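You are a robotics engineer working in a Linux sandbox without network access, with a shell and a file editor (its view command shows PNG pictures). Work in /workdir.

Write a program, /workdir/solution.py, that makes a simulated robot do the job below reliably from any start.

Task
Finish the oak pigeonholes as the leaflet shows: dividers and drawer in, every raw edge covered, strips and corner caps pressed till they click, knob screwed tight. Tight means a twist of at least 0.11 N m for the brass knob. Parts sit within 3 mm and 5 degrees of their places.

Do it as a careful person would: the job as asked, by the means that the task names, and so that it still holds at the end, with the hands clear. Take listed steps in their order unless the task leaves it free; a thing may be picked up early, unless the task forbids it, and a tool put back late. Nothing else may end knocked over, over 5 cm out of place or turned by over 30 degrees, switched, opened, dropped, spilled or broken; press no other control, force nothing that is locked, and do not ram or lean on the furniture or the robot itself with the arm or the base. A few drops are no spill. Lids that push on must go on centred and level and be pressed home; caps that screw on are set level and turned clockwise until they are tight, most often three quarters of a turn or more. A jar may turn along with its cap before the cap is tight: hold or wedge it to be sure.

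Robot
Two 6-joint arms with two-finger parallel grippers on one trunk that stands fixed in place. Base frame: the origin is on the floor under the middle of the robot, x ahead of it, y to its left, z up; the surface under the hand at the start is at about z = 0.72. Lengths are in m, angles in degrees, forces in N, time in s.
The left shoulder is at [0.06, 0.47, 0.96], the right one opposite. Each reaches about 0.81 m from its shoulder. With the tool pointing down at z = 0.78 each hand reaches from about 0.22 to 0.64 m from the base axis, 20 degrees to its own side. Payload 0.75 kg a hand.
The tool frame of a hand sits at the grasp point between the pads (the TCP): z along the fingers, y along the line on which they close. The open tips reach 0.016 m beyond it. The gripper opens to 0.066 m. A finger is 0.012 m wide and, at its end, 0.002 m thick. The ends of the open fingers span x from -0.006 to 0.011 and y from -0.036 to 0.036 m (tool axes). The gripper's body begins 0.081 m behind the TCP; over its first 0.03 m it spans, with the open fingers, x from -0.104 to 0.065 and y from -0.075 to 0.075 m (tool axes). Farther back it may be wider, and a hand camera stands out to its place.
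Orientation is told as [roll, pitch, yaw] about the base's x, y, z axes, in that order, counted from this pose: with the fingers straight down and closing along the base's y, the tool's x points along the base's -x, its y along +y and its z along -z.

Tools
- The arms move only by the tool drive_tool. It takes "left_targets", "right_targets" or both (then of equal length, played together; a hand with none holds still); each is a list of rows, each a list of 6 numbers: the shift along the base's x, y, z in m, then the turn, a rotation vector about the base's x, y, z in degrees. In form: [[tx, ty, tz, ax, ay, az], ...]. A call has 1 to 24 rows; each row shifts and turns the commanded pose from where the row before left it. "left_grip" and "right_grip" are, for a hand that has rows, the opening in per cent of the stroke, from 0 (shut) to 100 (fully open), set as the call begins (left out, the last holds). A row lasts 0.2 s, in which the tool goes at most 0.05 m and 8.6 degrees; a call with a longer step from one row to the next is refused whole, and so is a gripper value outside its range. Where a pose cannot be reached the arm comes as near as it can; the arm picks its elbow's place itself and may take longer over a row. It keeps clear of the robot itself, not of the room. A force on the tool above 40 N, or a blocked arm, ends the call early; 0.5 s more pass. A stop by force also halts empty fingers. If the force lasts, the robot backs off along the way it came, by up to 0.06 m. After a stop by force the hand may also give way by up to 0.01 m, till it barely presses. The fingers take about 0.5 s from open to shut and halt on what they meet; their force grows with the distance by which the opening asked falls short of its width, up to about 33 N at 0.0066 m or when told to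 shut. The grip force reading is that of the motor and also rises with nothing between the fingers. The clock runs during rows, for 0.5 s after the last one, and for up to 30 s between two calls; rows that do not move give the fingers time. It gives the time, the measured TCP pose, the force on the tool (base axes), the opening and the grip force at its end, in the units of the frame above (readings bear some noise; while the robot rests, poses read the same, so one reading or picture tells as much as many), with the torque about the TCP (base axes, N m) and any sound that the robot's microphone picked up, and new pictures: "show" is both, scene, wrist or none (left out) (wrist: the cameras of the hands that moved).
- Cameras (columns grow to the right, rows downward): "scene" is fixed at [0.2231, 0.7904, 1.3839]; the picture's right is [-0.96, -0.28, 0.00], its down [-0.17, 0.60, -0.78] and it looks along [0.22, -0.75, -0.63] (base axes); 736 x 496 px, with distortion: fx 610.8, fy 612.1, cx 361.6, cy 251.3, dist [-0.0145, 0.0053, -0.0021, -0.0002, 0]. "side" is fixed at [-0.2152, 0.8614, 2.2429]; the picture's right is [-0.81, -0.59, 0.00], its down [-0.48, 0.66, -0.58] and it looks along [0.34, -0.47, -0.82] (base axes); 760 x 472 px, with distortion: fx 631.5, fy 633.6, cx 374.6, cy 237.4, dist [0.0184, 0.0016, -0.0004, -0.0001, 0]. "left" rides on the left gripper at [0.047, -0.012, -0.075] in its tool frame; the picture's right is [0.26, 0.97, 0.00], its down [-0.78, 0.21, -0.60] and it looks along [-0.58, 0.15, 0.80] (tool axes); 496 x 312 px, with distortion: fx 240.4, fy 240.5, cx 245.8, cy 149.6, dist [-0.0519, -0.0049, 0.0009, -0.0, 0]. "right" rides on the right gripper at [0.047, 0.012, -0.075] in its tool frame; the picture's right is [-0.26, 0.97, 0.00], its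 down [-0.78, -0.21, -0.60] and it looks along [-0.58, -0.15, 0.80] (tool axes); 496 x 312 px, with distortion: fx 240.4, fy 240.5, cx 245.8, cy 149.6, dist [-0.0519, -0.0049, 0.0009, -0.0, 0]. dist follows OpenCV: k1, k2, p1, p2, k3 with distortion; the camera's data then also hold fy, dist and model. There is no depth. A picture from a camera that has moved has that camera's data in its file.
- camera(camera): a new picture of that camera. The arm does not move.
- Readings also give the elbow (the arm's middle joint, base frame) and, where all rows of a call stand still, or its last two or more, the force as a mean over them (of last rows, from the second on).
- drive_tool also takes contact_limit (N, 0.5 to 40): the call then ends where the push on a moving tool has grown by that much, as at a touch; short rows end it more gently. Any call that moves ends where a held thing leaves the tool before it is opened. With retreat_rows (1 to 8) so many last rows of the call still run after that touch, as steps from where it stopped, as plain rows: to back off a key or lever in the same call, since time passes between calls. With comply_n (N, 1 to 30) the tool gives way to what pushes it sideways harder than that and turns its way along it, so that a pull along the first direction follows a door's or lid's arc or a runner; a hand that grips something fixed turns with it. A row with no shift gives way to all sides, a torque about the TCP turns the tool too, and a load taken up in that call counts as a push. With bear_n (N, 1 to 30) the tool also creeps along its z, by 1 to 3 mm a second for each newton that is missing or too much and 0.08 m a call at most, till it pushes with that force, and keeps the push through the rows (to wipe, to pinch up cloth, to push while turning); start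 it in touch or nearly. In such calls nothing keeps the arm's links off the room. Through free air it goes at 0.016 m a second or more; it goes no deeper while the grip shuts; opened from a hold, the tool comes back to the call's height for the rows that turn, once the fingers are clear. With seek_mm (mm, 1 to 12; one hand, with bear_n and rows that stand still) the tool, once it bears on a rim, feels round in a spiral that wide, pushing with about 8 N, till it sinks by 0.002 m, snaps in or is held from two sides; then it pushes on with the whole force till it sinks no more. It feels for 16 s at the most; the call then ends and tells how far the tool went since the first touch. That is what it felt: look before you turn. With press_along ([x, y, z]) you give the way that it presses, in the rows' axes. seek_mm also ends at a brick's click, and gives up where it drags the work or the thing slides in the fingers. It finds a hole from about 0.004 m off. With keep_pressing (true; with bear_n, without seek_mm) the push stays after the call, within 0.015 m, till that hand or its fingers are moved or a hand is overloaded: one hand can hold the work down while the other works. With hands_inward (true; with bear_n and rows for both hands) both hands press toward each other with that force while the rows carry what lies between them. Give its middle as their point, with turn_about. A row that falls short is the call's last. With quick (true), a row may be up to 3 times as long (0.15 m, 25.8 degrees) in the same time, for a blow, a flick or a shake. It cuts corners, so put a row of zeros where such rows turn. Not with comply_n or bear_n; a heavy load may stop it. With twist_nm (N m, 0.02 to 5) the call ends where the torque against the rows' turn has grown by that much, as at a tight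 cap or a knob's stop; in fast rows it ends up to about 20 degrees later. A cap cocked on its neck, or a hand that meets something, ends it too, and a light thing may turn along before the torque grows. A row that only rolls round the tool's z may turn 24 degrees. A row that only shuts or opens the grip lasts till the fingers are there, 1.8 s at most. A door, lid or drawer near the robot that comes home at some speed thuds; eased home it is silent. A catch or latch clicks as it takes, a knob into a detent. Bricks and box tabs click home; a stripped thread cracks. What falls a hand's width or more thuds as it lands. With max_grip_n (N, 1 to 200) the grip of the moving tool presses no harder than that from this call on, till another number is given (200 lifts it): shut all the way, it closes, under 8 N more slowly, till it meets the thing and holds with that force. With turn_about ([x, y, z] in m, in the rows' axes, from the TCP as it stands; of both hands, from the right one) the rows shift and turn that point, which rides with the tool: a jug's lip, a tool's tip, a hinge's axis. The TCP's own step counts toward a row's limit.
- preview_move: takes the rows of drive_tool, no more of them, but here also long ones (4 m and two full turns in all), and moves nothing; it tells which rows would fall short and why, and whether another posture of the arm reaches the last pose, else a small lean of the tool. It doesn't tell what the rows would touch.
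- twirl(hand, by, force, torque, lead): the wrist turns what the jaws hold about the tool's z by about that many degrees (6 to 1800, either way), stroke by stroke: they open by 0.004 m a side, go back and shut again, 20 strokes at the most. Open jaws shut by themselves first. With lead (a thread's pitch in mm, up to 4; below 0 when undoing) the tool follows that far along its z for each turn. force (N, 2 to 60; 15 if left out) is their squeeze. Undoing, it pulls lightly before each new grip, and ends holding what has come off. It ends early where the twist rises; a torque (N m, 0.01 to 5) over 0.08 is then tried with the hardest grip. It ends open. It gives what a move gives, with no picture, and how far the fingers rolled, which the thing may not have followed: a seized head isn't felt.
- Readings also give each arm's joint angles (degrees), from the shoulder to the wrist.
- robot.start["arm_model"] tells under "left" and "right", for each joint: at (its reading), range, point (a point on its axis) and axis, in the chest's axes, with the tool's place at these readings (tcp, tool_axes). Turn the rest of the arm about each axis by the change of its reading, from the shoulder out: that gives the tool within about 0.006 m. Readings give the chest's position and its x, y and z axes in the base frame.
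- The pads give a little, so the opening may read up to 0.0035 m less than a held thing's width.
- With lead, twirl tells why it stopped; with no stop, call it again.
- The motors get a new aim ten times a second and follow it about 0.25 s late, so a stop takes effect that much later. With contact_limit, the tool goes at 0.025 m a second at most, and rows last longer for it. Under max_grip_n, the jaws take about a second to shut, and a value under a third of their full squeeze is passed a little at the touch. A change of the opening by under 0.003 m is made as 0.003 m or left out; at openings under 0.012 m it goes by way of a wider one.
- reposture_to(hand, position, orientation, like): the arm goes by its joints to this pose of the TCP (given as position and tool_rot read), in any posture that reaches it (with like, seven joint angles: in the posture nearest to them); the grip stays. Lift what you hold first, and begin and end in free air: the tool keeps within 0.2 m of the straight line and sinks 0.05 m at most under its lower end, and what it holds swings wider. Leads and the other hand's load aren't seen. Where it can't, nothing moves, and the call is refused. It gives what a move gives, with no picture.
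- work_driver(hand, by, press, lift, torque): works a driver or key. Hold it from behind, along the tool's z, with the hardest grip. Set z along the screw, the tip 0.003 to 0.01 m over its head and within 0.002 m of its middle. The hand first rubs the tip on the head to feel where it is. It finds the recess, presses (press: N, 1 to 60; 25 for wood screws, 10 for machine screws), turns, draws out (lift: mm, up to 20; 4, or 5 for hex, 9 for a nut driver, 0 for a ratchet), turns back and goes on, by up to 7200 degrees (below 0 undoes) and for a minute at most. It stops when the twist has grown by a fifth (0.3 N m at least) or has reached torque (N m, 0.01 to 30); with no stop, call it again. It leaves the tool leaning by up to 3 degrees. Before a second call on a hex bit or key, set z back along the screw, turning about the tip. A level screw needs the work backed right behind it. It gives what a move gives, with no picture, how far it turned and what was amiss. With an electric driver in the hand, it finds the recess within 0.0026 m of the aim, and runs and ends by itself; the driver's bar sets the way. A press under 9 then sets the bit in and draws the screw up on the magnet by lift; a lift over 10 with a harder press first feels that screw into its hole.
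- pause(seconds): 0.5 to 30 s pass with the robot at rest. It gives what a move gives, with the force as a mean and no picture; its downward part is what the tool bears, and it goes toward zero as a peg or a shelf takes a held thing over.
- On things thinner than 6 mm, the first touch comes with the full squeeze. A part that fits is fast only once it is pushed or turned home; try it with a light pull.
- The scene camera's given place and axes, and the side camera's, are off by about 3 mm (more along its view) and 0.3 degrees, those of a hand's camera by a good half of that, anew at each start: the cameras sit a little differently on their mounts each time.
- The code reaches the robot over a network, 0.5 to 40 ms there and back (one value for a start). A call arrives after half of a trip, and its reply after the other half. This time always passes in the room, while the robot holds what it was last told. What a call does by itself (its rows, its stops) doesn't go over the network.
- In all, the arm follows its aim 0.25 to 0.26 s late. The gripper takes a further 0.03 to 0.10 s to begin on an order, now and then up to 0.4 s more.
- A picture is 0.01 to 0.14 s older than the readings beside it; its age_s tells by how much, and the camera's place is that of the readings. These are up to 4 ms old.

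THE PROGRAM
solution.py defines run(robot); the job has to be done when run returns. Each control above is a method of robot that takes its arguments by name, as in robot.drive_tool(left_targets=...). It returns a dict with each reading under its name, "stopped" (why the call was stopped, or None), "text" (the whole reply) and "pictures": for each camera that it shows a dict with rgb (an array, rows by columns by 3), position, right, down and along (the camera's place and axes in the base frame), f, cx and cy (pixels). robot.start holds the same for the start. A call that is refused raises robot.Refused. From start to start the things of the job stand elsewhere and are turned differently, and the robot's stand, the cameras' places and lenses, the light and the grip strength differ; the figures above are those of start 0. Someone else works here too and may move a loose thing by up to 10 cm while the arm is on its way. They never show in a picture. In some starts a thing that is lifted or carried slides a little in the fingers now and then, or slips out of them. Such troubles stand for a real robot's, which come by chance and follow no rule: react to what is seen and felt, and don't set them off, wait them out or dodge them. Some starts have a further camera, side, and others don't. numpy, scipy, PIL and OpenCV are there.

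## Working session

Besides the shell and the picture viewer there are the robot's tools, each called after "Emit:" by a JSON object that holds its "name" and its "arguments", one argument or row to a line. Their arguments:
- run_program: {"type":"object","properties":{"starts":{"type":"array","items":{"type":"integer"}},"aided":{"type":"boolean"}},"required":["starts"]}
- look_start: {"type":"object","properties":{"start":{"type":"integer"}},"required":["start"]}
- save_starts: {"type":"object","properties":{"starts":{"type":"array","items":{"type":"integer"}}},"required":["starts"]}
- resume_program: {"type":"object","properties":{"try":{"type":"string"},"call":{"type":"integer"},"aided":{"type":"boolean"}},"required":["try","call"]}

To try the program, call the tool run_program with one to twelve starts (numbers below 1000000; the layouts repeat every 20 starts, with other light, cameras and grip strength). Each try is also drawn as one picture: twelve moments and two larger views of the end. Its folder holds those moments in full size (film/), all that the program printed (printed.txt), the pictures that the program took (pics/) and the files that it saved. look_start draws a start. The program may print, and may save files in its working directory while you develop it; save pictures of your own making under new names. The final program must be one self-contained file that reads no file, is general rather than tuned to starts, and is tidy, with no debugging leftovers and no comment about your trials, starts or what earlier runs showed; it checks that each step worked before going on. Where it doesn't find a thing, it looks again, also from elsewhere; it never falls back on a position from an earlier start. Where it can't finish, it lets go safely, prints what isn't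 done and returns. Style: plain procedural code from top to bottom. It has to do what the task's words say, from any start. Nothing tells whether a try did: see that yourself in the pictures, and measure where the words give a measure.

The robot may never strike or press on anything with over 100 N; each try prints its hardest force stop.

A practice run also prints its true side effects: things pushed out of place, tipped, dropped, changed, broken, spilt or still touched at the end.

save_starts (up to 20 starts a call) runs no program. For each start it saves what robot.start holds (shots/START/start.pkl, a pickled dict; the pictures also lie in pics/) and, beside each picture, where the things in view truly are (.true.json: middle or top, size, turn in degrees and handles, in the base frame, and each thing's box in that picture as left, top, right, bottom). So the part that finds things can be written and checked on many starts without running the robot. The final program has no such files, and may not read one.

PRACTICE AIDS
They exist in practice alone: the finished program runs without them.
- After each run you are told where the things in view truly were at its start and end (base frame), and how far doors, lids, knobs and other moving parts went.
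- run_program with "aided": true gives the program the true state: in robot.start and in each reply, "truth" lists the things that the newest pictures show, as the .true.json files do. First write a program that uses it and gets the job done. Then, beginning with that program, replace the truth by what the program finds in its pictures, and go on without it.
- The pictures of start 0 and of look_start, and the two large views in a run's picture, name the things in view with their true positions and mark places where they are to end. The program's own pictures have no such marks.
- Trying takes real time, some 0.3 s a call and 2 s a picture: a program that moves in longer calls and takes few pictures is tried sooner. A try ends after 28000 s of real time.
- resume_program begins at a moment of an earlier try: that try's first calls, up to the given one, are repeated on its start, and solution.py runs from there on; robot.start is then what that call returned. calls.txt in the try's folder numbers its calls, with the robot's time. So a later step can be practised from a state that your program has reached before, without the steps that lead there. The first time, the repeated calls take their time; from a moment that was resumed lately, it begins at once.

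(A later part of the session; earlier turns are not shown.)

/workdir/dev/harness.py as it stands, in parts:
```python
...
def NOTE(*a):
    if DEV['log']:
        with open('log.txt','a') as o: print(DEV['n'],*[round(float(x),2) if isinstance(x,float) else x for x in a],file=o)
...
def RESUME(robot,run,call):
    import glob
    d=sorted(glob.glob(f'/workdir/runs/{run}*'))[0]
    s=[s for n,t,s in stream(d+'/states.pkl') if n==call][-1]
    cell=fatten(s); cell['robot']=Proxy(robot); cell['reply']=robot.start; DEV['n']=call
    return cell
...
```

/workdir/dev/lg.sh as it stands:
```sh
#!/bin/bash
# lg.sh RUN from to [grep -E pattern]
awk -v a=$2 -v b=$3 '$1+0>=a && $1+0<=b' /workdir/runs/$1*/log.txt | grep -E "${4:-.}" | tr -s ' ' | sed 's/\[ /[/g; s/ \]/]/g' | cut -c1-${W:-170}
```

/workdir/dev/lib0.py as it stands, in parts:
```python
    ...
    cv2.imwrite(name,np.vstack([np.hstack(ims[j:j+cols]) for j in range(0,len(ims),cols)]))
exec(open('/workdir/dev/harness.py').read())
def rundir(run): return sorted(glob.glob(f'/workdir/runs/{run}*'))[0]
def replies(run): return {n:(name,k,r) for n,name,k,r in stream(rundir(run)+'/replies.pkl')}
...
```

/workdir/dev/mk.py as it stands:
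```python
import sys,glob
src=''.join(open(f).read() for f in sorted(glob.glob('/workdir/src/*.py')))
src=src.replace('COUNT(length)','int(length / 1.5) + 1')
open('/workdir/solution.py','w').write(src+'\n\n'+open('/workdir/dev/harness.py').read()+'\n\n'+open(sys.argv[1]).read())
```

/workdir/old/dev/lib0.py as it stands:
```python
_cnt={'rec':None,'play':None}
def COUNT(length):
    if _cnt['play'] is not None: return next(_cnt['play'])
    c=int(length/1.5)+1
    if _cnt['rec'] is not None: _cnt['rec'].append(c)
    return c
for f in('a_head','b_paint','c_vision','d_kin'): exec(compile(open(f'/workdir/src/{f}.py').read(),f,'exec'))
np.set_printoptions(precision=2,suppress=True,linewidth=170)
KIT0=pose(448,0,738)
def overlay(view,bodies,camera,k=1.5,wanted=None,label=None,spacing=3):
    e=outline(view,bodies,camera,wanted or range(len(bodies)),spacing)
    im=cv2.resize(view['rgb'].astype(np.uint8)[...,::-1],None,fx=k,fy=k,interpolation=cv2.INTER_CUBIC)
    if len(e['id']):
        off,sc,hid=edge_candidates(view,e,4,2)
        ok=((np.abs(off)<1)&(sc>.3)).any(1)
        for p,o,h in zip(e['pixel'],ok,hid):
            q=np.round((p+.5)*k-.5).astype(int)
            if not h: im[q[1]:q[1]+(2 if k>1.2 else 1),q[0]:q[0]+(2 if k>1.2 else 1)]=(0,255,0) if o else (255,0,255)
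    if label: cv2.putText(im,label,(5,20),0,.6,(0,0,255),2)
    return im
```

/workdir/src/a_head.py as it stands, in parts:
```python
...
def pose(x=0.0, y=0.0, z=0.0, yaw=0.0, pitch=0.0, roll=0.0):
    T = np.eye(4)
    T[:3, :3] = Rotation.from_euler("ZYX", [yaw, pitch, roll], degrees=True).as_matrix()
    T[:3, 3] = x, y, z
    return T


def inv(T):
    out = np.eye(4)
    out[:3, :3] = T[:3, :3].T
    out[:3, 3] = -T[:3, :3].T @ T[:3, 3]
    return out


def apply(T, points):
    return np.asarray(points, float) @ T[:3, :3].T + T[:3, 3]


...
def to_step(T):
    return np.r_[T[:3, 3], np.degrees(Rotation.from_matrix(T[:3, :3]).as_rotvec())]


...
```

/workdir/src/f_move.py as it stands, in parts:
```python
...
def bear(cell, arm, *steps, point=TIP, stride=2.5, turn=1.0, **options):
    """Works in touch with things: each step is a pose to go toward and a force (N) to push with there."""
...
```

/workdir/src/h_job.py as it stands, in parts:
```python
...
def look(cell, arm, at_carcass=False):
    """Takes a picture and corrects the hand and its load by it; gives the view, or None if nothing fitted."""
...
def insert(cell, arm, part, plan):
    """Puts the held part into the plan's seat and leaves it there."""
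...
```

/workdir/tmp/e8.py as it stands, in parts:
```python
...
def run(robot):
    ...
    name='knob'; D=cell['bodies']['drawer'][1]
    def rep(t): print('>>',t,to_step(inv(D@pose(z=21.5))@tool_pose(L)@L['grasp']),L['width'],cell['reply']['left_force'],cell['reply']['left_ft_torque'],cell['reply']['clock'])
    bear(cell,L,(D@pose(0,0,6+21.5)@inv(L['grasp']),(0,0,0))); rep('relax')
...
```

View /workdir/tmp/m.png

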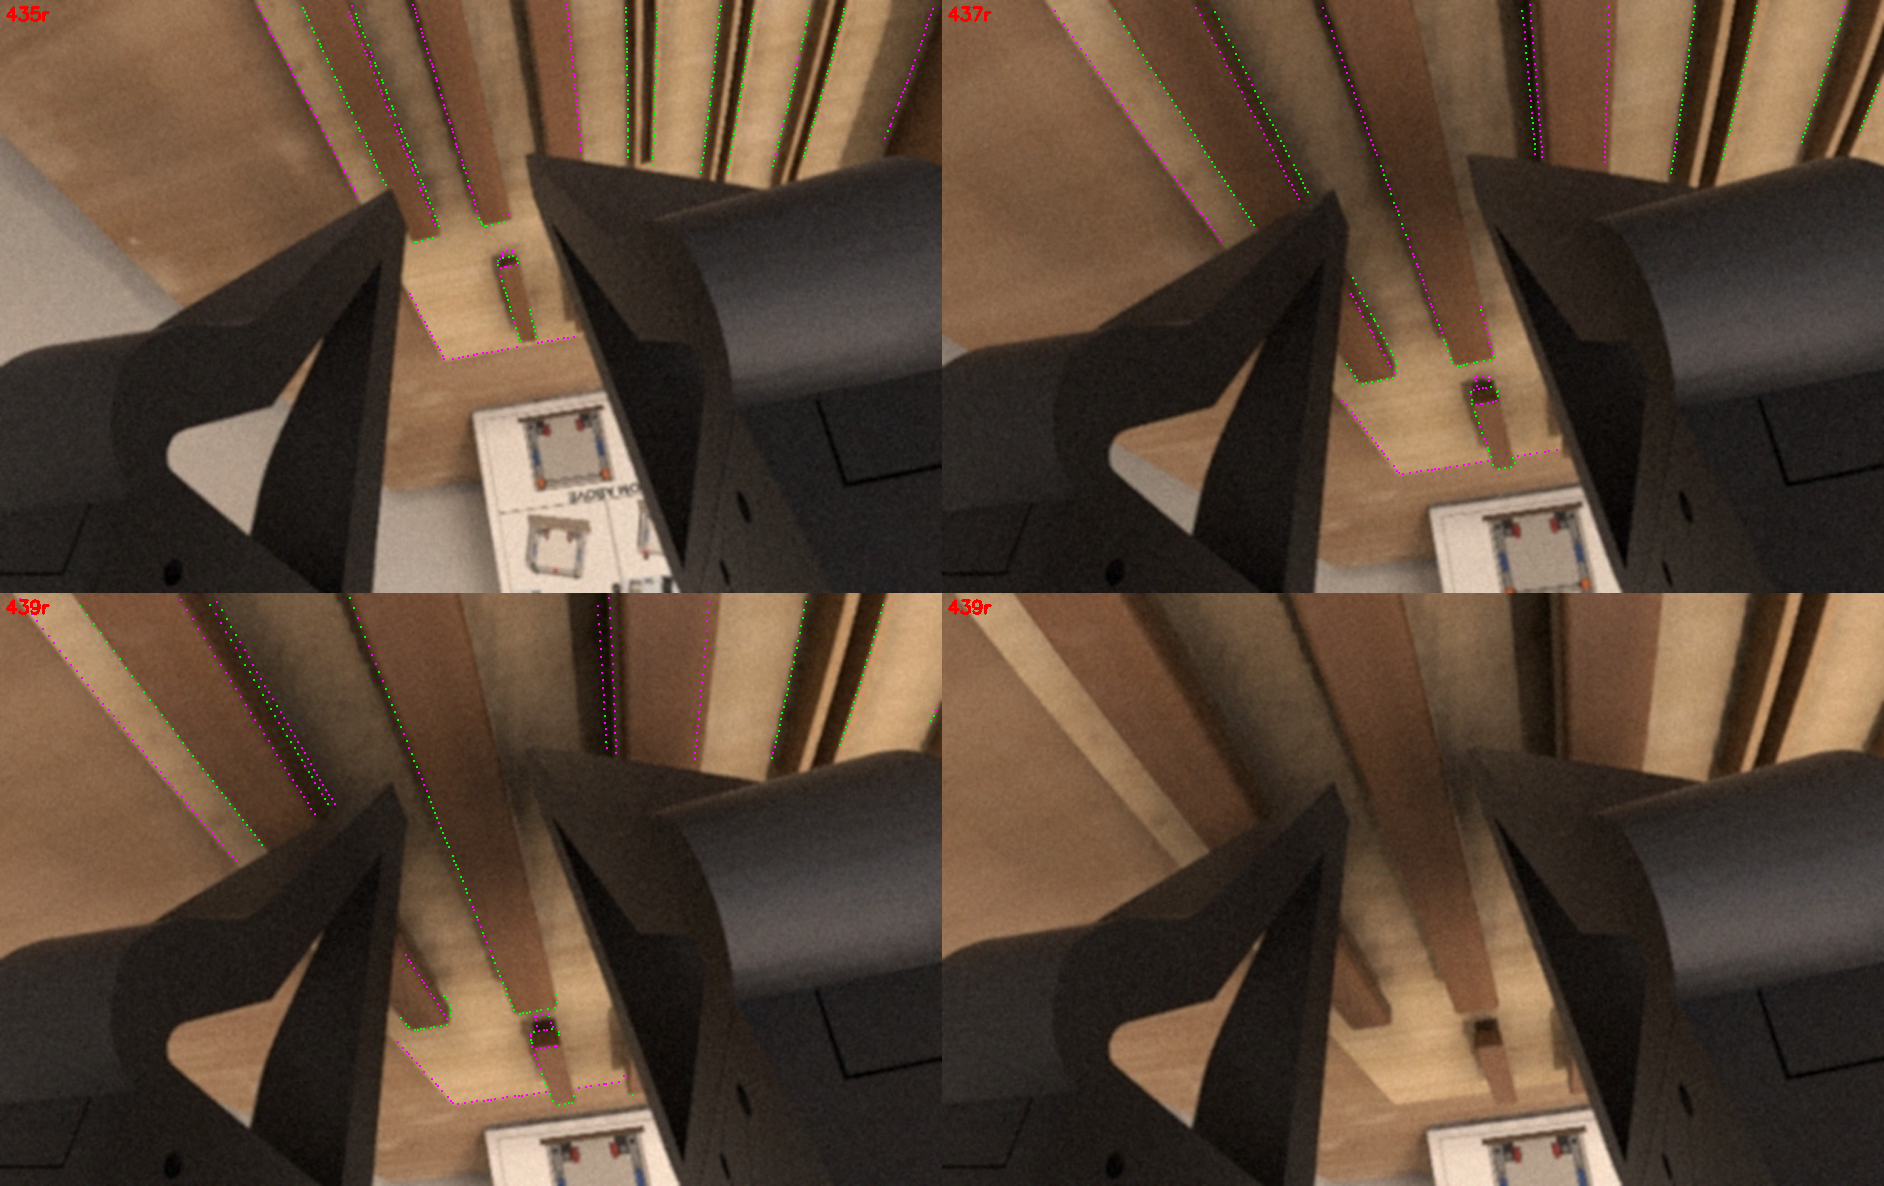

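```bash
cd /workdir; W=150 dev/lg.sh 021_start29 66 125 "guide|held|level|entered" | cut -c1-125 | head -48; for s in 26 27 28 30 31 32 33; do echo "== $s"; awk '/PLAN/{p=($3 ~ /left|right/ && $4=="upright" && $5!="strip")} p' runs/021_start$s/log.txt | grep guide | tr -s ' ' | sed 's/\[ /[/g; s/ \]/]/g' | awk -F'[][]' '{split($2,a," "); split($4,b," "); if (a[3]<-10 && a[3]>-40) printf "(%s→%.0f y%.1f w%.2f) ", a[3]+0, b[3], b[2], b[6]} END{print ""}'; done
```

```text
74 held [-0.17 -0.15 0.26 0.38 -0.33 0.03] 199 267 | far [-0.22 -0.15 0.35 0.36 -0.35 0.03] 198 267 
76 held [-0.12 -0.15 0.23 0.37 -0.31 0.03] 191 260 | far [-0.16 -0.16 0.29 0.36 -0.32 0.03] 192 260 
78 guide [-2.5 -3. -2.5 1. 1.] [-0.53 26.87 -1.59 -19.74 2.23 0.44] [0.5, -0.9, -0.2]
79 guide [1.2 -3. -2.5 1. 1.] [4.19 25.61 -2.9 -19.83 1.96 0.2] [6.8, 5.6, -3.2]
80 guide [1.2 -3. -3. 0. 1.] [1.45 26.72 -6.96 -19.95 0.01 -0.2] [-4.6, -4.3, -2.3]
81 guide [0.8 0.8 -3.5 0. 1.] [1.36 28.94 -6.84 -20.07 -0.2 -0.12] [5.6, 5.7, -3.2]
82 guide [0. 0.2 -5. 0. 0.] [0.68 1.57 -9.3 0.11 -0.43 -0.23] [-5.7, -7.6, -1.7]
82 level right upright 8.57 of 5
83 guide [-0.66 -0.86 -12.5] [0.82 0.02 -15.15 0.41 -0.03 -0.2] [-0.4, -0.5, 1.3]
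84 held [-0.12 -0.15 0.22 0.15 -0.41 0.38] 219 265 | far [-0.15 -0.16 0.27 0.14 -0.43 0.38] 219 265 
84 entered right upright 15.4 of 12
85 guide [-0.45 -0.41 -22.4] [0.92 0.07 -16.42 0.1 0.1 -0.32] [-2.3, -3.7, 7.9]
86 guide [-1.41 -0.62 -12.26] [-0.17 -0.31 -12.1 0.19 -0.2 -0.] [-0.8, -0.4, -4.0]
87 guide [-1.41 -0.62 -23.26] [-1.6 -0.69 -17.21 -0.29 0.4 -0.36] [-0.4, 0.0, 12.2]
88 guide [1.19 0.85 -12.53] [-0.86 0.39 -16.69 -0.29 0.2 -0.45] [12.3, 12.3, -5.5]
89 guide [1.19 0.85 -23.53] [-0.84 0.52 -17.19 -0.58 0.6 -0.42] [3.2, 2.8, 11.8]
90 guide [-0.6 1.39 -12.18] [-0.64 1.57 -13.56 -0.1 -0.09 -0.17] [-1.5, 1.3, -5.5]
91 guide [-0.6 1.39 -23.18] [-0.59 1.2 -16.76 -0.39 0.11 -0.34] [-3.1, -3.0, 9.4]
92 guide [0.08 -0.82 -12.58] [-0.49 -0.05 -10.67 -0.09 0. -0.45] [3.4, 3.3, -2.2]
93 guide [0.08 -0.82 -23.58] [-0.1 -0.2 -17.09 -0.08 0.31 -0.49] [-0.2, 1.6, 12.9]
94 guide [1.91 -0.25 -12.57] [0.13 0.09 -16.87 -0.08 0.11 -0.48] [1.9, -1.0, -13.0]
95 guide [1.91 -0.25 -23.57] [0.08 0.25 -17.28 -0.48 0.61 -0.44] [1.8, 2.7, 13.3]
96 guide [-1.4 -0.7 -12.25] [-0.78 0.1 -9.13 -0.09 -0.29 -0.23] [-4.6, -3.5, -4.3]
97 guide [-1.4 -0.7 -23.25] [-0.67 -0.81 -17.33 -0.18 -0.19 -0.45] [-2.2, 0.8, 14.0]
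98 guide [0.1 1.79 -13.01] [-0.35 -0.21 -17.42 -0.48 -0.09 -0.41] [8.5, 11.7, -6.7]
99 guide [0.1 1.79 -24.01] [-0.52 -0.27 -17.72 -0.58 0.01 -0.4] [1.8, 2.2, 13.3]
100 guide [0.32 1. -13.69] [-0.07 0.23 -17.24 -0.28 0.12 -0.35] [0.3, 0.6, -13.6]
101 guide [0.32 1. -24.69] [-0.41 0.08 -17.64 -0.38 0.32 -0.34] [1.1, 0.9, 13.3]
102 guide [-0.2 0.44 -13.11] [0.41 0.28 -16.33 -0.18 0.02 -0.26] [-2.2, -3.1, -14.2]
103 guide [-0.2 0.44 -24.11] [-0.23 0.03 -17.14 -0.28 0.22 -0.45] [-1.4, -2.6, 12.2]
104 guide [0.97 1.01 -12.77] [0.04 0.19 -16.94 -0.18 0.12 -0.47] [1.3, 0.7, -13.4]
105 guide [0.97 1.01 -23.77] [-0.14 0.21 -17.44 -0.48 0.52 -0.33] [2.4, 2.1, 13.4]
106 guide [-0.66 1.55 -12.56] [0.44 1.28 -15.2 -0.28 -0.18 -0.34] [-2.2, -0.6, -10.2]
107 guide [-0.66 1.55 -23.56] [-0.06 0.94 -16.41 -0.38 0.12 -0.34] [-2.2, -1.4, 14.4]
== 26
(-12.5→-16 y-0.6 w-0.50) (-23→-25 y0.4 w0.05) (-12.5→-15 y1.5 w-0.07) (-22.37→-17 y0.6 w-0.16) (-12.8→-10 y-0.7 w-0.08) (-23.8→-17 y-0.5 w-0.31) (-12.77→-17 y0.4 w-0.29) (-23.77→-17 y0.6 w-0.13) (-12.26→-13 y1.7 w-0.04) (-23.26→-26 y1.7 w-0.04) 
== 27
(-12.5→-14 y0.6 w-0.03) (-21.67→-17 y0.1 w0.19) (-12.61→-15 y0.7 w0.26) (-23.61→-25 y0.5 w0.13) (-12.5→-15 y-1.1 w0.02) (-20.97→-23 y0.1 w-0.12) (-30.16→-31 y0.2 w-0.31) 
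== 28
(-12.5→-14 y1.5 w0.11) (-20.44→-16 y0.9 w-0.39) (-10.84→-9 y0.2 w0.06) (-21.84→-25 y-0.6 w0.28) (-12.5→-15 y0.1 w0.16) (-21.72→-26 y-0.6 w0.02) 
== 30
(-12.5→-15 y-0.2 w-0.04) (-22.45→-24 y-0.2 w-0.27) (-30.41→-31 y-0.7 w-0.40) (-12.5→-14 y-0.7 w0.05) (-20.41→-21 y-0.7 w-0.10) (-27.6→-29 y-0.1 w0.11) 
== 31
(-12.5→-14 y-0.6 w-0.19) (-21.12→-23 y-0.6 w-0.01) (-29.7→-30 y0.1 w-0.10) (-12.5→-15 y0.1 w0.03) (-21.59→-18 y-0.6 w0.10) (-13.64→-15 y-0.6 w0.05) (-24.64→-26 y-0.4 w-0.14) 
== 32
(-12.5→-14 y1.5 w0.05) (-21.16→-16 y0.9 w-0.37) (-10.79→-10 y-0.1 w-0.06) (-21.79→-24 y-0.1 w-0.16) (-12.5→-13 y0.3 w-0.17) (-18.76→-17 y0.3 w-0.42) (-23.16→-24 y-0.8 w-0.16) (-30.74→-30 y-0.4 w0.01) 
== 33
(-12.5→-17 y-0.4 w-0.34) (-24.51→-28 y-0.2 w-0.17) (-12.5→-16 y-0.0 w0.10) (-22.71→-24 y-0.1 w-0.02) (-30.46→-32 y-0.4 w-0.08) 
```

```bash
cd /workdir; cat > tmp/k3.py <<'E'
def run(robot):
    cell=RESUME(robot,'021_start29',84); part=cell['parts']['right upright']; arm=cell['arms']['right']
    seat=part['home']@pose(yaw=180); 
    if (cell['bodies']['right upright'][1][:3,0]@seat[:3,0])<0: seat=part['home']
    base=pose(*part['home'][:3,3])   # axes of the kit
    flip=inv(base)@seat
    foot=apply(arm['grasp'],(0,0,-84))
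    def tool(d,x=0,y=0,r=0,p=0,w=0): return base@pose(x,y,-d,w,p,r)@pose(z=84)@flip@inv(arm['grasp'])
    def state():
        return to_step(inv(base)@cell['bodies']['right upright'][1]@inv(flip)@pose(z=-84))
    rng=np.random.default_rng(1)
    for i in range(64):
        if i%8==0: look(cell,arm,True)
        o=rng.uniform(-1,1,5)*(1.2,1.2,1,0.6,0.7) if i<48 else np.zeros(5)
        bear(cell,arm,(tool(8,*o),(0,0,0)),point=foot); a=state()
        if a[2]<-13:
            bear(cell,arm,(tool(6,*o),(0,0,2)),point=foot); NOTE('STUCK',a,state()); a=state()
        if i<48: bear(cell,arm,(tool(22,*o),(0,0,0)),point=foot,stride=3)
        else:
            steps=[(tool(12+k,0.8*np.sin(k*2.1),0.8*np.cos(k*2.1),0,0,0.9*(-1)**k),(0,0,0)) for k in range(10)]+[(tool(22),(0,0,0))]
            bear(cell,arm,*steps,point=foot)
        NOTE('PROBE',i,o,a,state(),cell['reply']['right_force'])
E
python3 dev/mk.py tmp/k3.py
```

```text
(no output)
```

Emit:
{"name": "resume_program", "arguments": {
  "try": "021_start29",
  "call": 84
}}

```text
start 29: the program crashed; ended at 251 s after 55 calls; force stops 0; side effects: ph upright1 is still touched; picture: runs/026_start29/film.png
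truly, at the start (base frame, m): upright divider middle [0.503, 0.375, 0.768], turned -90.0 degrees; upright divider middle [0.503, 0.325, 0.768], turned -90.0 degrees; short divider middle [0.558, 0.275, 0.768], turned 0.0 degrees; short divider middle [0.448, 0.275, 0.768], turned 0.0 degrees; short divider middle [0.558, 0.225, 0.768], turned 0.0 degrees; little drawer middle [0.443, 0.21, 0.784], turned 0.0 degrees; corner cap middle [0.338, 0.375, 0.739], turned -90.0 degrees; corner cap middle [0.338, 0.333, 0.739], turned -90.0 degrees; corner cap middle [0.338, 0.291, 0.739], turned -90.0 degrees; corner cap middle [0.338, 0.249, 0.739], turned -90.0 degrees; long edge strip middle [0.448, -0.22, 0.747], turned 0.0 degrees; medium edge strip middle [0.398, -0.298, 0.747], turned -90.0 degrees; medium edge strip middle [0.398, -0.376, 0.747], turned -90.0 degrees; long edge strip middle [0.448, -0.259, 0.747], turned 0.0 degrees; medium edge strip middle [0.398, -0.337, 0.747], turned -90.0 degrees; medium edge strip middle [0.398, -0.415, 0.747], turned -90.0 degrees
truly, at the end (base frame, m): upright divider middle [0.452, 0.032, 0.786], turned -90.0 degrees; upright divider middle [0.453, -0.065, 0.847], turned 90.0 degrees; short divider middle [0.558, 0.275, 0.768], turned 0.0 degrees; short divider middle [0.448, 0.275, 0.768], turned 0.0 degrees; short divider middle [0.558, 0.225, 0.768], turned 0.0 degrees; little drawer middle [0.451, 0.181, 0.784], turned 1.0 degrees; corner cap middle [0.338, 0.375, 0.739], turned -90.0 degrees; corner cap middle [0.338, 0.333, 0.739], turned -90.0 degrees; corner cap middle [0.338, 0.291, 0.739], turned -90.0 degrees; corner cap middle [0.338, 0.249, 0.739], turned -90.0 degrees; long edge strip middle [0.448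, -0.22, 0.747], turned 0.0 degrees; medium edge strip middle [0.398, -0.298, 0.747], turned -90.0 degrees; medium edge strip middle [0.398, -0.376, 0.747], turned -90.0 degrees; long edge strip middle [0.448, -0.259, 0.747], turned 0.0 degrees; medium edge strip middle [0.398, -0.337, 0.747], turned -90.0 degrees; medium edge strip middle [0.398, -0.415, 0.747], turned -90.0 degrees
Traceback (most recent call last):
  File "solution.py", line 1509, in run
    bear(cell,arm,(tool(8,*o),(0,0,0)),point=foot); a=state()
    ~~~~^^^^^^^^^^^^^^^^^^^^^^^^^^^^^^^^^^^^^^^^^^
  File "solution.py", line 902, in bear
    path, legs = joint_path(arm, targets, stride, turn, arm["target"])
                 ~~~~~~~~~~^^^^^^^^^^^^^^^^^^^^^^^^^^^^^^^^^^^^^^^^^^^
  File "solution.py", line 868, in joint_path
    raise Trouble(f"the {arm['hand']} arm can't reach {np.round(target[:3, 3])}")
<run_path>.Trouble: the right arm can't reach [  6. -47. 144.]
```

```bash
cd /workdir; W=190 dev/lg.sh 026 0 999 "PROBE|STUCK|\*\*\*" | sed 's/\. / /g; s/\.\]/]/g; s/0\.\([0-9]\)/.\1/g'
```

```text
87 PROBE 0 [.03 1.08 -.71 .54 -.26] [-1.12 -.87 -11.33 -1.1 .7 -.4] [.56 -.32 -21.73 -.9 .39 -.32] [1.3, -1.0, 1.1]
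89 PROBE 1 [-.18 .79 -.18 .06 -.66] [-.85 -.09 -1.4 -.41 .29 -.41] [.44 -.17 -21.51 -.32 -.11 -.55] [1.5, -.2, .7]
91 PROBE 2 [.61 .09 -.34 .35 -.28] [-.27 -.16 -1.66 -.41 .48 -.3] [1.41 -.11 -21.16 -.22 .18 -.42] [.4, 1.1, .8]
93 PROBE 3 [-.11 -.88 -.19 -.36 -.33] [-.67 -1.06 -8.87 -.12 -.31 -.48] [.22 -.14 -21.37 .07 -.62 -.51] [1.2, -.2, .0]
95 PROBE 4 [.6 -.53 -.03 .58 .65] [-1.06 .24 -1.77 -.01 .66 .56] [-1.14 .52 -15.96 .08 .66 .56] [-3.9, -.8, 7.3]
97 STUCK [-.67 .71 -15.55 -.51 -.14 .44] [-.14 .18 -5.66 -.4 -.54 .48]
98 PROBE 5 [.54 .1 -.45 -.41 .66] [-.14 .18 -5.66 -.4 -.54 .48] [-.24 1.61 -16.86 -.2 -.95 .76] [.8, 2.0, 11.3]
100 STUCK [-2.22 -.3 -14.96 -.02 .36 .23] [-1.73 -.63 -7.26 .08 .26 .17]
101 PROBE 6 [.04 -.92 .25 .33 .16] [-1.73 -.63 -7.26 .08 .26 .17] [-1.43 .85 -16.84 .67 -.14 .41] [-.8, .9, 11.3]
103 PROBE 7 [1 -1.1 .06 -.05 -.61] [-2.03 -.86 -8.86 .07 .17 -.34] [-1.96 .19 -16.47 .17 -.14 -.06] [-1.5, -1.3, 9.6]
106 PROBE 8 [.34 .85 .19 -.29 .48] [-1.54 .85 -9.57 .09 -.44 .69] [-1.11 1.41 -15.57 .19 -.65 .88] [-1.6, -2.3, 8.4]
108 STUCK [-1.33 1.22 -15.36 .28 -.55 .79] [-.85 .71 -4.42 .77 -.74 .51]
109 PROBE 9 [.02 .03 .51 -.42 .45] [-.85 .71 -4.42 .77 -.74 .51] [-3.33 1.66 -11.41 .86 -.84 .78] [-5.1, -2.4, 16.0]
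111 PROBE 10 [.44 .69 -.62 .36 -.43] [-4.59 1.11 -11.06 -.83 .46 .4] [-4.16 1.29 -11.58 -.83 .16 .38] [-3.3, -2.3, 15.9]
113 PROBE 11 [-1 .85 .72 .45 -.04] [-4.87 1.47 -11.55 .56 .56 .58] [-4.31 1.68 -12.04 .95 .16 .52] [-3.8, -1.0, 15.0]
115 PROBE 12 [-.54 -1.18 .29 .26 .47] [-.12 -3.27 -7.89 .27 -.04 .13] [.93 -1.72 -18.08 .56 -.25 .44] [-.5, 1.1, 4.2]
117 PROBE 13 [-.52 -.68 .28 .37 .65] [-1.49 -2.99 -11.55 .26 .35 .43] [.38 -.82 -19.14 .75 -.05 .37] [-1.5, .2, 3.4]
119 PROBE 14 [-.84 -.04 .79 -.09 .13] [-1.07 -2.69 -1.15 .65 -.04 .08] [-.05 -1.39 -21.85 1.03 -.65 -.02] [1.0, 2.2, 3.6]
121 PROBE 15 [-1.14 .42 .84 .39 .54] [-2.95 -1.38 -1.8 .75 .35 .5] [-1.27 .16 -22.09 1.14 .04 .51] [-.8, 1.3, 2.8]
124 PROBE 16 [.38 -.61 .54 -.35 .46] [1.57 -2.11 -6.38 .67 -.99 .51] [.45 -1.13 -18.74 .86 -.79 .45] [-.5, 1.5, 4.1]
126 PROBE 17 [-1.05 .78 -.67 -.15 -.26] [-.07 -2.01 -1.39 -.57 -.28 -.59] [-.97 -1.14 -21.59 -.48 -.38 -.56] [-3.4, -4.4, 1.5]
128 PROBE 18 [.46 -.77 -.21 -.59 -.33] [-1.76 -2.72 -1.81 -.47 -.58 -.53] [-.2 -1.53 -22.72 -.07 -.99 -.41] [1.2, 2.3, 1.9]
130 PROBE 19 [-.19 -.95 .27 -.14 .32] [-.44 -1.25 -8.54 .45 -.59 .44] [-1.45 -2.28 -22.22 .44 -.4 .37] [-2.7, -.8, 2.0]
132 PROBE 20 [.37 -.17 .73 .16 .43] [-1.4 -1.88 -9.59 .34 -.1 .46] [-.26 -1.44 -22.06 .94 -.3 .46] [-.7, 1.4, 2.0]
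134 PROBE 21 [-.38 .1 -.61 .6 -.36] [-.61 -3.69 -1.08 -.58 .41 -.65] [-1.42 -2.46 -25.19 -.79 .42 -.7] [1.4, 2.2, 2.6]
136 PROBE 22 [-.58 -1.02 -.48 .32 .28] [.58 -1.31 -6.96 -.27 -.39 -.08] [-.93 -3.08 -24.05 -.47 -.21 .25] [.9, 1.1, .2]
138 PROBE 23 [-.89 -.3 -.16 .2 -.06] [-2.8 -2.33 -1.39 -.38 .21 -.08] [-2.57 -2.45 -24.2 -.29 0 -.16] [.9, .3, .8]
```

```bash
cd /workdir; cat > tmp/k3.py <<'E'
def run(robot):
    cell=RESUME(robot,'021_start29',84); part=cell['parts']['right upright']; arm=cell['arms']['right']
    seat=part['home']@pose(yaw=180); 
    if (cell['bodies']['right upright'][1][:3,0]@seat[:3,0])<0: seat=part['home']
    base=pose(*part['home'][:3,3])   # axes of the kit
    flip=inv(base)@seat
    foot=apply(arm['grasp'],(0,0,-84))
    def tool(d,x=0,y=0,r=0,p=0,w=0): return base@pose(x,y,-d,w,p,r)@pose(z=84)@flip@inv(arm['grasp'])
    def state():
        return np.round(to_step(inv(base)@cell['bodies']['right upright'][1]@inv(flip)@pose(z=-84)),1)
    for i,o in enumerate([(0,0,0),(0,0,0.5),(0,0.8,0),(-0.8,0,0),(0,-0.8,0),(0.8,0,0),(0,0,-0.5),(0,0,-1),(0,0.8,0.5),(-0.8,0.8,0),(0,0,0)]):
      for mode in 'pdD':
        x,y,w=o
        for up in (0,1.5,3):
            bear(cell,arm,(tool(10,x,y,0,0,w),(0,0,up)),point=foot); a=state()
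            if a[2]>-13.5: break
        if mode=='p': bear(cell,arm,(tool(21,x,y,0,0,w),(0,0,0)),point=foot,stride=3)
        else:
            A=0.9 if mode=='d' else 1.5
            steps=[(tool(13+0.8*k,x+0.7*np.sin(k*2.1),y+0.7*np.cos(k*2.1),0,0,w+A*(-1)**k),(0,0,0)) for k in range(10)]+[(tool(21,x,y,0,0,w),(0,0,0))]
            bear(cell,arm,*steps,point=foot,turn=2 if mode=='d' else 3.1)
        NOTE('PROBE',mode,o,up,a,state(),cell['reply']['right_force'])
    look(cell,arm,True)
E
python3 dev/mk.py tmp/k3.py
```

```text
(no output)
```

Emit:
{"name": "resume_program", "arguments": {
  "try": "021_start29",
  "call": 84
}}

```text
start 29: the program ran to its end; ended at 301 s after 70 calls; force stops 0; side effects: ph upright1 is still touched; picture: runs/027_start29/film.png
truly, at the start (base frame, m): upright divider middle [0.503, 0.375, 0.768], turned -90.0 degrees; upright divider middle [0.503, 0.325, 0.768], turned -90.0 degrees; short divider middle [0.558, 0.275, 0.768], turned 0.0 degrees; short divider middle [0.448, 0.275, 0.768], turned 0.0 degrees; short divider middle [0.558, 0.225, 0.768], turned 0.0 degrees; little drawer middle [0.443, 0.21, 0.784], turned 0.0 degrees; corner cap middle [0.338, 0.375, 0.739], turned -90.0 degrees; corner cap middle [0.338, 0.333, 0.739], turned -90.0 degrees; corner cap middle [0.338, 0.291, 0.739], turned -90.0 degrees; corner cap middle [0.338, 0.249, 0.739], turned -90.0 degrees; long edge strip middle [0.448, -0.22, 0.747], turned 0.0 degrees; medium edge strip middle [0.398, -0.298, 0.747], turned -90.0 degrees; medium edge strip middle [0.398, -0.376, 0.747], turned -90.0 degrees; long edge strip middle [0.448, -0.259, 0.747], turned 0.0 degrees; medium edge strip middle [0.398,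 -0.337, 0.747], turned -90.0 degrees; medium edge strip middle [0.398, -0.415, 0.747], turned -90.0 degrees
truly, at the end (base frame, m): upright divider middle [0.453, 0.032, 0.786], turned -90.0 degrees; upright divider middle [0.451, -0.063, 0.851], turned 90.0 degrees; short divider middle [0.558, 0.275, 0.768], turned 0.0 degrees; short divider middle [0.448, 0.275, 0.768], turned 0.0 degrees; short divider middle [0.558, 0.225, 0.768], turned 0.0 degrees; little drawer middle [0.451, 0.181, 0.784], turned 1.0 degrees; corner cap middle [0.338, 0.375, 0.739], turned -90.0 degrees; corner cap middle [0.338, 0.333, 0.739], turned -90.0 degrees; corner cap middle [0.338, 0.291, 0.739], turned -90.0 degrees; corner cap middle [0.338, 0.249, 0.739], turned -90.0 degrees; long edge strip middle [0.448, -0.22, 0.747], turned 0.0 degrees; medium edge strip middle [0.398, -0.298, 0.747], turned -90.0 degrees; medium edge strip middle [0.398, -0.376, 0.747], turned -90.0 degrees; long edge strip middle [0.448, -0.259, 0.747], turned 0.0 degrees; medium edge strip middle [0.398, -0.337, 0.747], turned -90.0 degrees; medium edge strip middle [0.398, -0.415, 0.747], turned -90.0 degrees
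```

```bash
cd /workdir; W=190 dev/lg.sh 027 0 999 "PROBE|STUCK|\*\*\*|held|hand" | sed 's/\. / /g; s/\.\]/]/g; s/PROBE//'
```

```text
86  p (0, 0, 0) 0 [-0.8 -0.8 -11.1 -0.4 0.1 -0.1] [1 -0.2 -20.2 -0.2 -0.3 0] [1.0, 0.7, 1.5]
88  d (0, 0, 0) 0 [-1.1 0.1 -12 -0.2 -0 -0] [-0.6 1.1 -15.9 0.2 -0.3 0.2] [2.8, 4.0, -1.4]
90  D (0, 0, 0) 0 [-0.7 0.4 -9.7 0.1 0.1 -0.1] [-0.6 1.3 -16 0.2 -0.3 -0.1] [2.1, 4.6, -0.4]
92  p (0, 0, 0.5) 0 [-0.7 0.6 -11.3 0.2 0.1 0.3] [-0.5 1.2 -16.2 0.3 -0 0.4] [-1.1, 1.4, 7.3]
95  d (0, 0, 0.5) 1.5 [-0.7 0.5 -9.3 0.1 0.1 0.5] [-1 1.3 -15.3 0.3 -0.2 0.5] [2.6, 3.9, -0.4]
97  D (0, 0, 0.5) 0 [-1.3 0.4 -11.7 0.2 0.2 0.6] [-0.9 1.1 -15.1 0.4 -0.4 0.5] [-3.7, -4.3, -5.2]
99  p (0, 0.8, 0) 0 [-0.9 0.6 -7.9 0.2 -0 -0.1] [-0.9 0.9 -16 -0.1 -0 -0] [-2.0, -0.9, 8.8]
102  d (0, 0.8, 0) 1.5 [-0.8 1.3 -10.1 -0.1 -0.1 0.2] [-0.9 2.3 -15.5 0.2 -0.3 0.2] [5.3, 6.6, 1.1]
104  D (0, 0.8, 0) 0 [-1.2 1 -11.9 0.1 0.1 0.2] [-0.9 1.5 -15.8 0.3 -0.3 -0.1] [2.4, 5.1, -0.9]
106  p (-0.8, 0, 0) 0 [-1.4 -0.5 -12.6 0.1 0.1 -0.1] [-1.3 0.1 -15.8 0.3 -0 -0] [-3.0, -0.9, 5.5]
108  d (-0.8, 0, 0) 0 [-1.6 -0.6 -11.3 -0 0.1 -0.2] [-1.3 0.9 -15.5 0.5 -0.4 0.2] [4.7, 6.7, 1.2]
110  D (-0.8, 0, 0) 0 [-1.2 -0.1 -10.9 0.1 -0.1 0.1] [-1 0.6 -15.8 0.4 -0.4 -0.1] [4.6, 5.8, 0.8]
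112  p (0, -0.8, 0) 0 [-1.4 -0.8 -11.6 -0 -0.1 -0.2] [-1.1 -0.5 -16.3 0.1 -0.1 -0.2] [-1.8, 1.5, 7.5]
115  d (0, -0.8, 0) 1.5 [-1.1 -1 -8.9 -0.1 -0 -0.2] [-1.4 0 -15.8 0.3 -0.3 -0.1] [2.7, 4.6, -0.3]
117  D (0, -0.8, 0) 0 [-1.4 -1 -10.7 -0 -0.1 -0.2] [-1.6 0.5 -15.7 0.2 -0.2 0] [2.8, 4.3, -1.0]
119  p (0.8, 0, 0) 0 [-2 -0.2 -10.5 0.1 0.3 0.2] [-1.5 0.9 -15.9 0.3 0.1 0.2] [-1.8, -0.8, 8.0]
121  d (0.8, 0, 0) 0 [-1.6 -0.1 -13 -0 0.2 0.1] [-1.4 1 -15.5 0.2 -0.2 0.3] [1.5, 2.5, -0.5]
123  D (0.8, 0, 0) 0 [-1.7 -0.1 -10.8 -0 0.2 0] [-1.2 1.5 -15.4 0.3 -0.2 0.3] [3.9, 4.6, -0.2]
125  p (0, 0, -0.5) 0 [-1.6 0.4 -11.5 0.1 0.1 -0.5] [-1.3 0.4 -16.1 0.2 -0.2 -0.5] [-1.7, -1.5, 6.5]
127  d (0, 0, -0.5) 0 [-1.6 -0.2 -11.4 -0.1 -0.1 -0.4] [-1.4 0.9 -15.9 0.4 -0.4 -0.1] [4.8, 6.0, 0.6]
129  D (0, 0, -0.5) 0 [-1.7 -0.7 -12.1 0.2 -0 -0.4] [-1 -0.4 -18.5 0.2 -0 -0.7] [3.9, 4.0, -3.3]
131  p (0, 0, -1) 0 [-1.9 -2 -12.5 -0 0.2 -1] [-1.4 -1 -16 0.2 -0 -1.2] [-2.0, 0.5, 8.7]
133  d (0, 0, -1) 0 [-1.6 -2 -10.5 -0.2 0.1 -1.3] [-1.2 -0.5 -19.2 0.1 -0.1 -0.9] [2.2, 2.1, -2.8]
135  D (0, 0, -1) 0 [-1.2 -1.3 -11.6 -0 -0.1 -0.9] [-1.2 -0.7 -15.7 0.2 -0.2 -1] [2.2, 4.1, -0.6]
137  p (0, 0.8, 0.5) 0 [-0.7 -0.8 -12 0.1 -0.1 -0.2] [-0.2 -0.7 -20.5 0.1 -0.3 0.1] [1.3, 1.0, 0.7]
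139  d (0, 0.8, 0.5) 0 [-1.5 -0.9 -11.5 0.1 0 0.2] [-1.3 0.1 -15.9 0.2 -0.4 0.4] [5.5, 6.6, 1.2]
141  D (0, 0.8, 0.5) 0 [-1.8 -0.5 -11.6 -0 0 0.3] [-1.5 0.9 -15.6 0.1 -0.2 0.2] [2.0, 3.4, -1.4]
143  p (-0.8, 0.8, 0) 0 [-1.6 0.5 -10.3 0.1 -0.2 0.1] [-1.2 0.5 -16.3 0.1 -0.4 -0.1] [1.9, 0.7, 9.2]
145  d (-0.8, 0.8, 0) 0 [-2.1 -0.3 -12.6 -0.1 -0.1 -0.2] [-1.5 1.1 -15.2 0.6 -0.5 0.1] [6.5, 6.3, 1.9]
147  D (-0.8, 0.8, 0) 0 [-2 0 -9.1 0.2 -0.2 -0.1] [-1.2 0.4 -15.6 0.5 -0.6 -0.1] [4.8, 6.3, 2.2]
149  p (0, 0, 0) 0 [-1.9 -0.5 -9.9 0.1 -0.2 0] [-1.5 0.1 -15.6 0.3 -0.3 -0.1] [-0.7, 0.2, 6.9]
151  d (0, 0, 0) 0 [-1.8 -1 -11.5 -0.1 -0.1 -0.2] [-1.4 0.5 -15.9 0.4 -0.4 -0] [4.7, 5.9, 2.1]
153  D (0, 0, 0) 0 [-1.9 -1.1 -11.7 0.2 -0.1 -0.3] [-1.5 -0.5 -19.6 0.1 -0.2 -0.3] [6.0, 7.2, -2.3]
154 hand right [0.15 0.22 0.75 0.05 0.15 0.03] 505 558 
154 held [0.07 -0.11 0.33 -0.02 -1.32 0.14] 216 267 | far [0.01 -0.12 0.42 -0.04 -1.35 0.13] 217 267 
```

```bash
cd /workdir; for s in 26 33; do W=230 dev/lg.sh 021_start$s 700 2000 "knob (gripped|turned)|see knob|\*\*\*" | tail -9; done; python3 - <<'E'
import sys; sys.path.insert(0,'/workdir/dev')
from lib0 import *
R=replies('021_start26')
ns=[n for n in R if R[n][2]['stopped']]
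for n in range(ns[0]-1,ns[-1]+3):
    r=R[n][2]; print(n,len(R[n][1].get('left_targets',[])),r['clock'],r['left_joint angles'][-1],r['left_ft_torque'],r['left_grip_width'],r['stopped'])
print(R[ns[0]][2]['text'][:600])
E
```

```text
755 knob gripped 11 23.6 [0.02 -0.58 -0.88 -0.43 0.11 0.07] 33.0 [0.1, 0.0, 0.07]
756 knob turned 175.73 23.6 [-1.35 1.78 -1.25 -0.36 -0.7 -175.66] [-5.1, -6.8, -0.5] [0.18, -0.09, 0.08] None 
761 knob gripped 12 23.6 [-1.05 0.74 0.31 -0.24 -0. 0.11] 32.5 [-0.02, -0.01, -0.1]
762 *** drive_tool ['stopped in row 10 (right hand): the torque grew by the amount asked; the commanded pose is now the measured one']
762 knob turned 61.86 23.6 [0.27 1.11 0.48 0.16 -0.23 -61.84] [-0.2, 0.5, 0.0] [-0.02, 0.05, -0.09] stopped in row 10 (right hand): the torque grew by the amount asked; the commanded pose is now the measured one 
766 knob gripped 13 23.6 [-0.3 -0.86 -1.17 -0.25 -0.49 -0.05] 32.6 [0.05, 0.0, -0.08]
767 *** drive_tool ['stopped in row 4 (right hand): the torque grew by the amount asked; the commanded pose is now the measured one']
767 knob turned 6.45 23.6 [0.78 -0.46 -1.26 -0.19 -0.78 -6.45] [-0.3, 0.1, 0.7] [0.03, -0.1, -0.22] stopped in row 4 (right hand): the torque grew by the amount asked; the commanded pose is now the measured one 
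771 see knob [0.03 0.31 1.65 0.02 -0.02 0.] 33 41
818 knob gripped 11 23.2 [0.28 -0.9 -1.27 -0.29 0.04 -0.14] 33.0 [-0.22, 0.17, 0.06]
819 knob turned 175.1 23.5 [1.34 1.5 -1.75 -0.91 -1.07 -175.28] [-1.0, -3.3, 1.2] [0.13, -0.2, 0.09] None 
824 knob gripped 12 23.5 [0.68 0.44 -0.4 0.1 -0.21 -0.26] 33.2 [-0.07, 0.0, -0.03]
825 *** drive_tool ['stopped in row 10 (right hand): the torque grew by the amount asked; the commanded pose is now the measured one']
825 knob turned 61.64 23.5 [0.12 -0.08 -0.24 -0. -0.29 -61.71] [-0.4, 0.0, 0.1] [0.13, 0.01, -0.08] stopped in row 10 (right hand): the torque grew by the amount asked; the commanded pose is now the measured one 
829 knob gripped 13 23.2 [0.3 -0.92 -0.84 -0.43 -0.51 0.04] 33.1 [0.12, -0.05, -0.07]
830 *** drive_tool ['stopped in row 4 (right hand): the torque grew by the amount asked; the commanded pose is now the measured one']
830 knob turned 6.34 23.5 [0.24 -0.39 -1.09 -0.2 -0.67 -6.24] [1.0, 0.7, 0.4] [0.04, 0.03, -0.14] stopped in row 4 (right hand): the torque grew by the amount asked; the commanded pose is now the measured one 
834 see knob [-0.07 -0.25 1.88 -0.01 0.03 -0.] 31 41
761 0 1393.2 26.2 [0.02, -0.02, 0.01] 0.0332 None
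762 0 1397.7 26.2 [-0.01, 0.0, 0.0] 0.0332 stopped in row 10 (right hand): the torque grew by the amount asked; the commanded pose is now the measured one
763 0 1398.7 26.2 [-0.01, -0.02, -0.01] 0.0332 None
764 0 1404.0 26.2 [0.01, -0.01, 0.02] 0.0332 None
765 0 1404.8 26.2 [0.0, 0.01, -0.01] 0.0332 None
766 0 1406.4 26.2 [-0.01, -0.02, -0.02] 0.0332 None
767 0 1407.6 26.2 [0.02, -0.03, 0.02] 0.0332 stopped in row 4 (right hand): the torque grew by the amount asked; the commanded pose is now the measured one
768 0 1408.6 26.2 [-0.01, 0.05, -0.02] 0.0332 None
769 0 1410.1 26.2 [0.01, 0.01, -0.01] 0.0332 None
clock: 1397.7
left_position: [0.3649, 0.3163, 0.9682]
left_tool_rot: [-1.4, 0.8, 1.0]
left_force: [-0.1, 0.4, 0.1]
left_ft_torque: [-0.01, 0.0, 0.0]
left_grip_width: 0.0332
left_grasp_force: 0.1
left_joint angles: [25.8, -0.6, 0.0, 108.6, 1.7, 72.1, 26.2]
left_elbow: [0.1109, 0.4449, 1.261]
right_position: [0.3877, -0.0174, 0.8591]
right_tool_rot: [0.8, 0.3, 79.7]
right_force: [-0.2, 0.5, 0.0]
right_ft_torque: [-0.02, 0.05, -0.09]
right_grip_width: 0.0236
right_grasp_force: 32.8
right_joint angles: [53.9, 49.1, 0.0, 51.1, 0.6, 80.5, -25.9]
right_elbow: [0.217, -0.255, 1.1118]
right joints allo
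```

```bash
cd /workdir; for r in runs/021*; do echo "$r: $(grep -E 'level|entered' $r/log.txt | grep -v strip | awk '{n=""; for(i=3;i<=NF-3;i++) n=n substr($i,1,1); printf "%s%s=%.0f ", ($2=="level"?"":"+"), ($2=="level"?n:""), $(NF-2)}')"; done; grep -h "left the tool" runs/021*/log.txt | head -3 | cut -c1-200
```

```text
runs/021_start26: lu=8 +=16 ru=7 +=15 md=8 +=14 rd=7 +=12 ld=8 +=14 frc=6 +=6 frc=7 +=7 nrc=6 +=7 nrc=5 +=7 flc=6 +=6 nlc=7 +=7 d=9 +=16 k=2 +=2 
runs/021_start27: lu=7 +=15 ru=8 +=14 md=8 +=16 rd=6 +=13 ld=8 +=15 frc=6 +=8 frc=6 +=7 nrc=6 +=6 flc=7 +=7 nlc=6 +=6 
runs/021_start28: lu=7 +=13 ru=7 +=15 md=8 +=17 rd=6 +=13 ld=7 +=15 frc=5 +=7 
runs/021_start29: lu=8 +=14 ru=9 +=15 
runs/021_start30: lu=7 +=15 ru=8 +=13 md=8 +=16 rd=8 +=15 ld=1 ld=6 +=13 frc=6 +=6 frc=7 +=7 nrc=6 +=6 nrc=5 +=7 flc=6 +=6 nlc=6 +=6 
runs/021_start31: lu=7 +=14 ru=8 +=15 md=10 +=16 rd=8 +=13 ld=5 +=11 frc=6 +=7 frc=6 +=7 nrc=5 +=7 nrc=6 +=6 flc=6 +=6 nlc=6 +=6 
runs/021_start32: lu=7 +=14 ru=6 +=12 md=4 +=12 rd=8 +=14 ld=8 +=15 frc=7 +=7 
runs/021_start33: lu=8 +=18 ru=7 +=16 md=7 +=15 rd=6 +=13 ld=7 +=13 frc=6 +=6 frc=6 +=5 nrc=6 +=6 nrc=5 +=7 flc=6 +=6 nlc=6 +=6 d=8 +=17 k=1 +=1 k=2 +=3 
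386 *** drive_tool ['stopped in row 5 (left hand): the held thing left the tool; the commanded pose is now the measured one']
<run_path>.Trouble: the left hand was stopped: stopped in row 5 (left hand): the held thing left the tool; the commanded pose is now the measured one
443 *** drive_tool ['stopped in row 5 (right hand): the held thing left the tool; the commanded pose is now the measured one']
```

```bash
cd /workdir; for r in runs/018* runs/019* runs/020* runs/021*; do awk -v r=${r:5} '/PLAN/{p=$3" "$4" "$5} /SLID/{print r,p,$0}' $r/log.txt; done | tr -s ' ' | sed 's/\[ /[/g; s/ \]/]/g' | grep -v "far strip" | sed 's/held \[[^]]*\]//' | cut -c1-140 | head -30
```

```text
018_start10 near right cap 318  13 29 | far [-0.42 0.03 4.69 0.01 -1.06 0.03] 21 29 SLID
018_start10 near right cap 325  10 32 | far [-1.11 0.05 3.67 0.08 -2.06 -0.07] 21 32 SLID
018_start10 far left cap 365  22 31 | far [-1.88 0.36 3.72 0.12 -2.09 0.37] 29 31 SLID
018_start10 near left cap 395  14 31 | far [-1.9 0.02 3.73 -0.02 -1.78 0.13] 23 31 SLID
018_start11 right upright ('right', 71  71 229 | far [1.31 -0.04 5.53 0.04 -0.43 0.06] 162 249 SLID
018_start11 left divider ('left', 193  92 127 | far [0.68 0.23 2.76 0.18 2.79 0.24] 103 126 SLID
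018_start11 near left cap 339  14 30 | far [-1.94 -0. 2.94 -0.04 1.38 -0.03] 20 28 SLID
018_start12 far right cap 247  10 31 | far [-1.11 0. 2.82 0. -0.24 0.03] 16 31 SLID
018_start13 right upright ('right', 72  111 261 | far [1.6 -0.1 4.7 -0.17 0.18 0.06] 175 262 SLID
018_start13 near right cap 287  13 31 | far [-1.38 0.03 3.43 0.01 -0.97 0.07] 19 33 SLID
019_start15 right upright strip 195  43 44 | far [-0.02 0.01 -0.28 0.04 -1.09 0.09] 51 51 SLID
019_start15 middle divider strip 213  20 39 | far [0.62 -0.26 0.07 0.03 -3.78 -0.53] 29 47 SLID
019_start15 middle divider strip 220  30 32 | far [0.12 -0.21 1.25 0.14 -1.29 -0.4] 45 48 SLID
019_start17 left upright strip 179  13 52 | far [-0.1 -0.99 -0.4 -0.06 1.17 -0.93] 58 64 SLID
019_start17 left upright strip 202  40 64 | far [0.47 -0.39 0.61 -0.1 3.14 -0.42] 51 64 SLID
019_start19 middle divider strip 307  31 51 | far [0.27 -0.7 -0.48 0.12 3.36 -0.01] 38 52 SLID
019_start19 middle divider strip 331  36 55 | far [0.41 0.28 -1.25 -0.39 0.37 0.27] 44 55 SLID
021_start26 right upright strip 479  57 64 | far [0.61 -0.05 -2.37 -0.03 -0.94 0.06] 68 68 SLID
021_start26 middle divider strip 581  18 33 | far [-0.13 -0.54 -1.5 -0.07 -0.07 -0.81] 26 41 SLID
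021_start26 right divider strip 612  29 47 | far [-1.09 -0.23 -2.17 0.05 0.57 0.19] 36 42 SLID
021_start27 middle divider ('left', 95  69 135 | far [1.19 0.16 5.34 0.1 0.52 -0.03] 105 132 SLID
021_start27 far right cap 206  10 10 | far [-0.34 -0. 1.44 0.17 0.37 -0.29] 20 20 SLID
021_start31 far right cap 209  11 11 | far [-0.11 0.02 1.94 0.03 -0.12 -0.07] 20 21 SLID
021_start33 far right cap 206  12 12 | far [-0.36 0.03 0.93 0.1 -0.1 -0.19] 18 18 SLID
021_start33 far right cap 227  13 20 | far [-0.53 -0.07 -1.1 0.11 -1.44 -0.32] 20 20 SLID
021_start33 left wall strip 414  30 46 | far [0.01 -0.09 0.75 -0.1 -0.11 0.61] 59 64 SLID
021_start33 left upright strip 442  29 49 | far [-1.25 0.01 -0.97 -0.11 0.32 0.46] 43 51 SLID
021_start33 right upright strip 488  27 32 | far [-0.21 0.11 -0.34 0.06 -0.89 0.25] 40 62 SLID
021_start33 right divider strip 647  23 45 | far [-1.16 -0.38 -1.7 0.33 -0.27 -0.37] 30 45 SLID
021_start33 right divider strip 649  25 41 | far [0.88 -0.32 2.01 0.18 -0.74 0.25] 37 45 SLID
```

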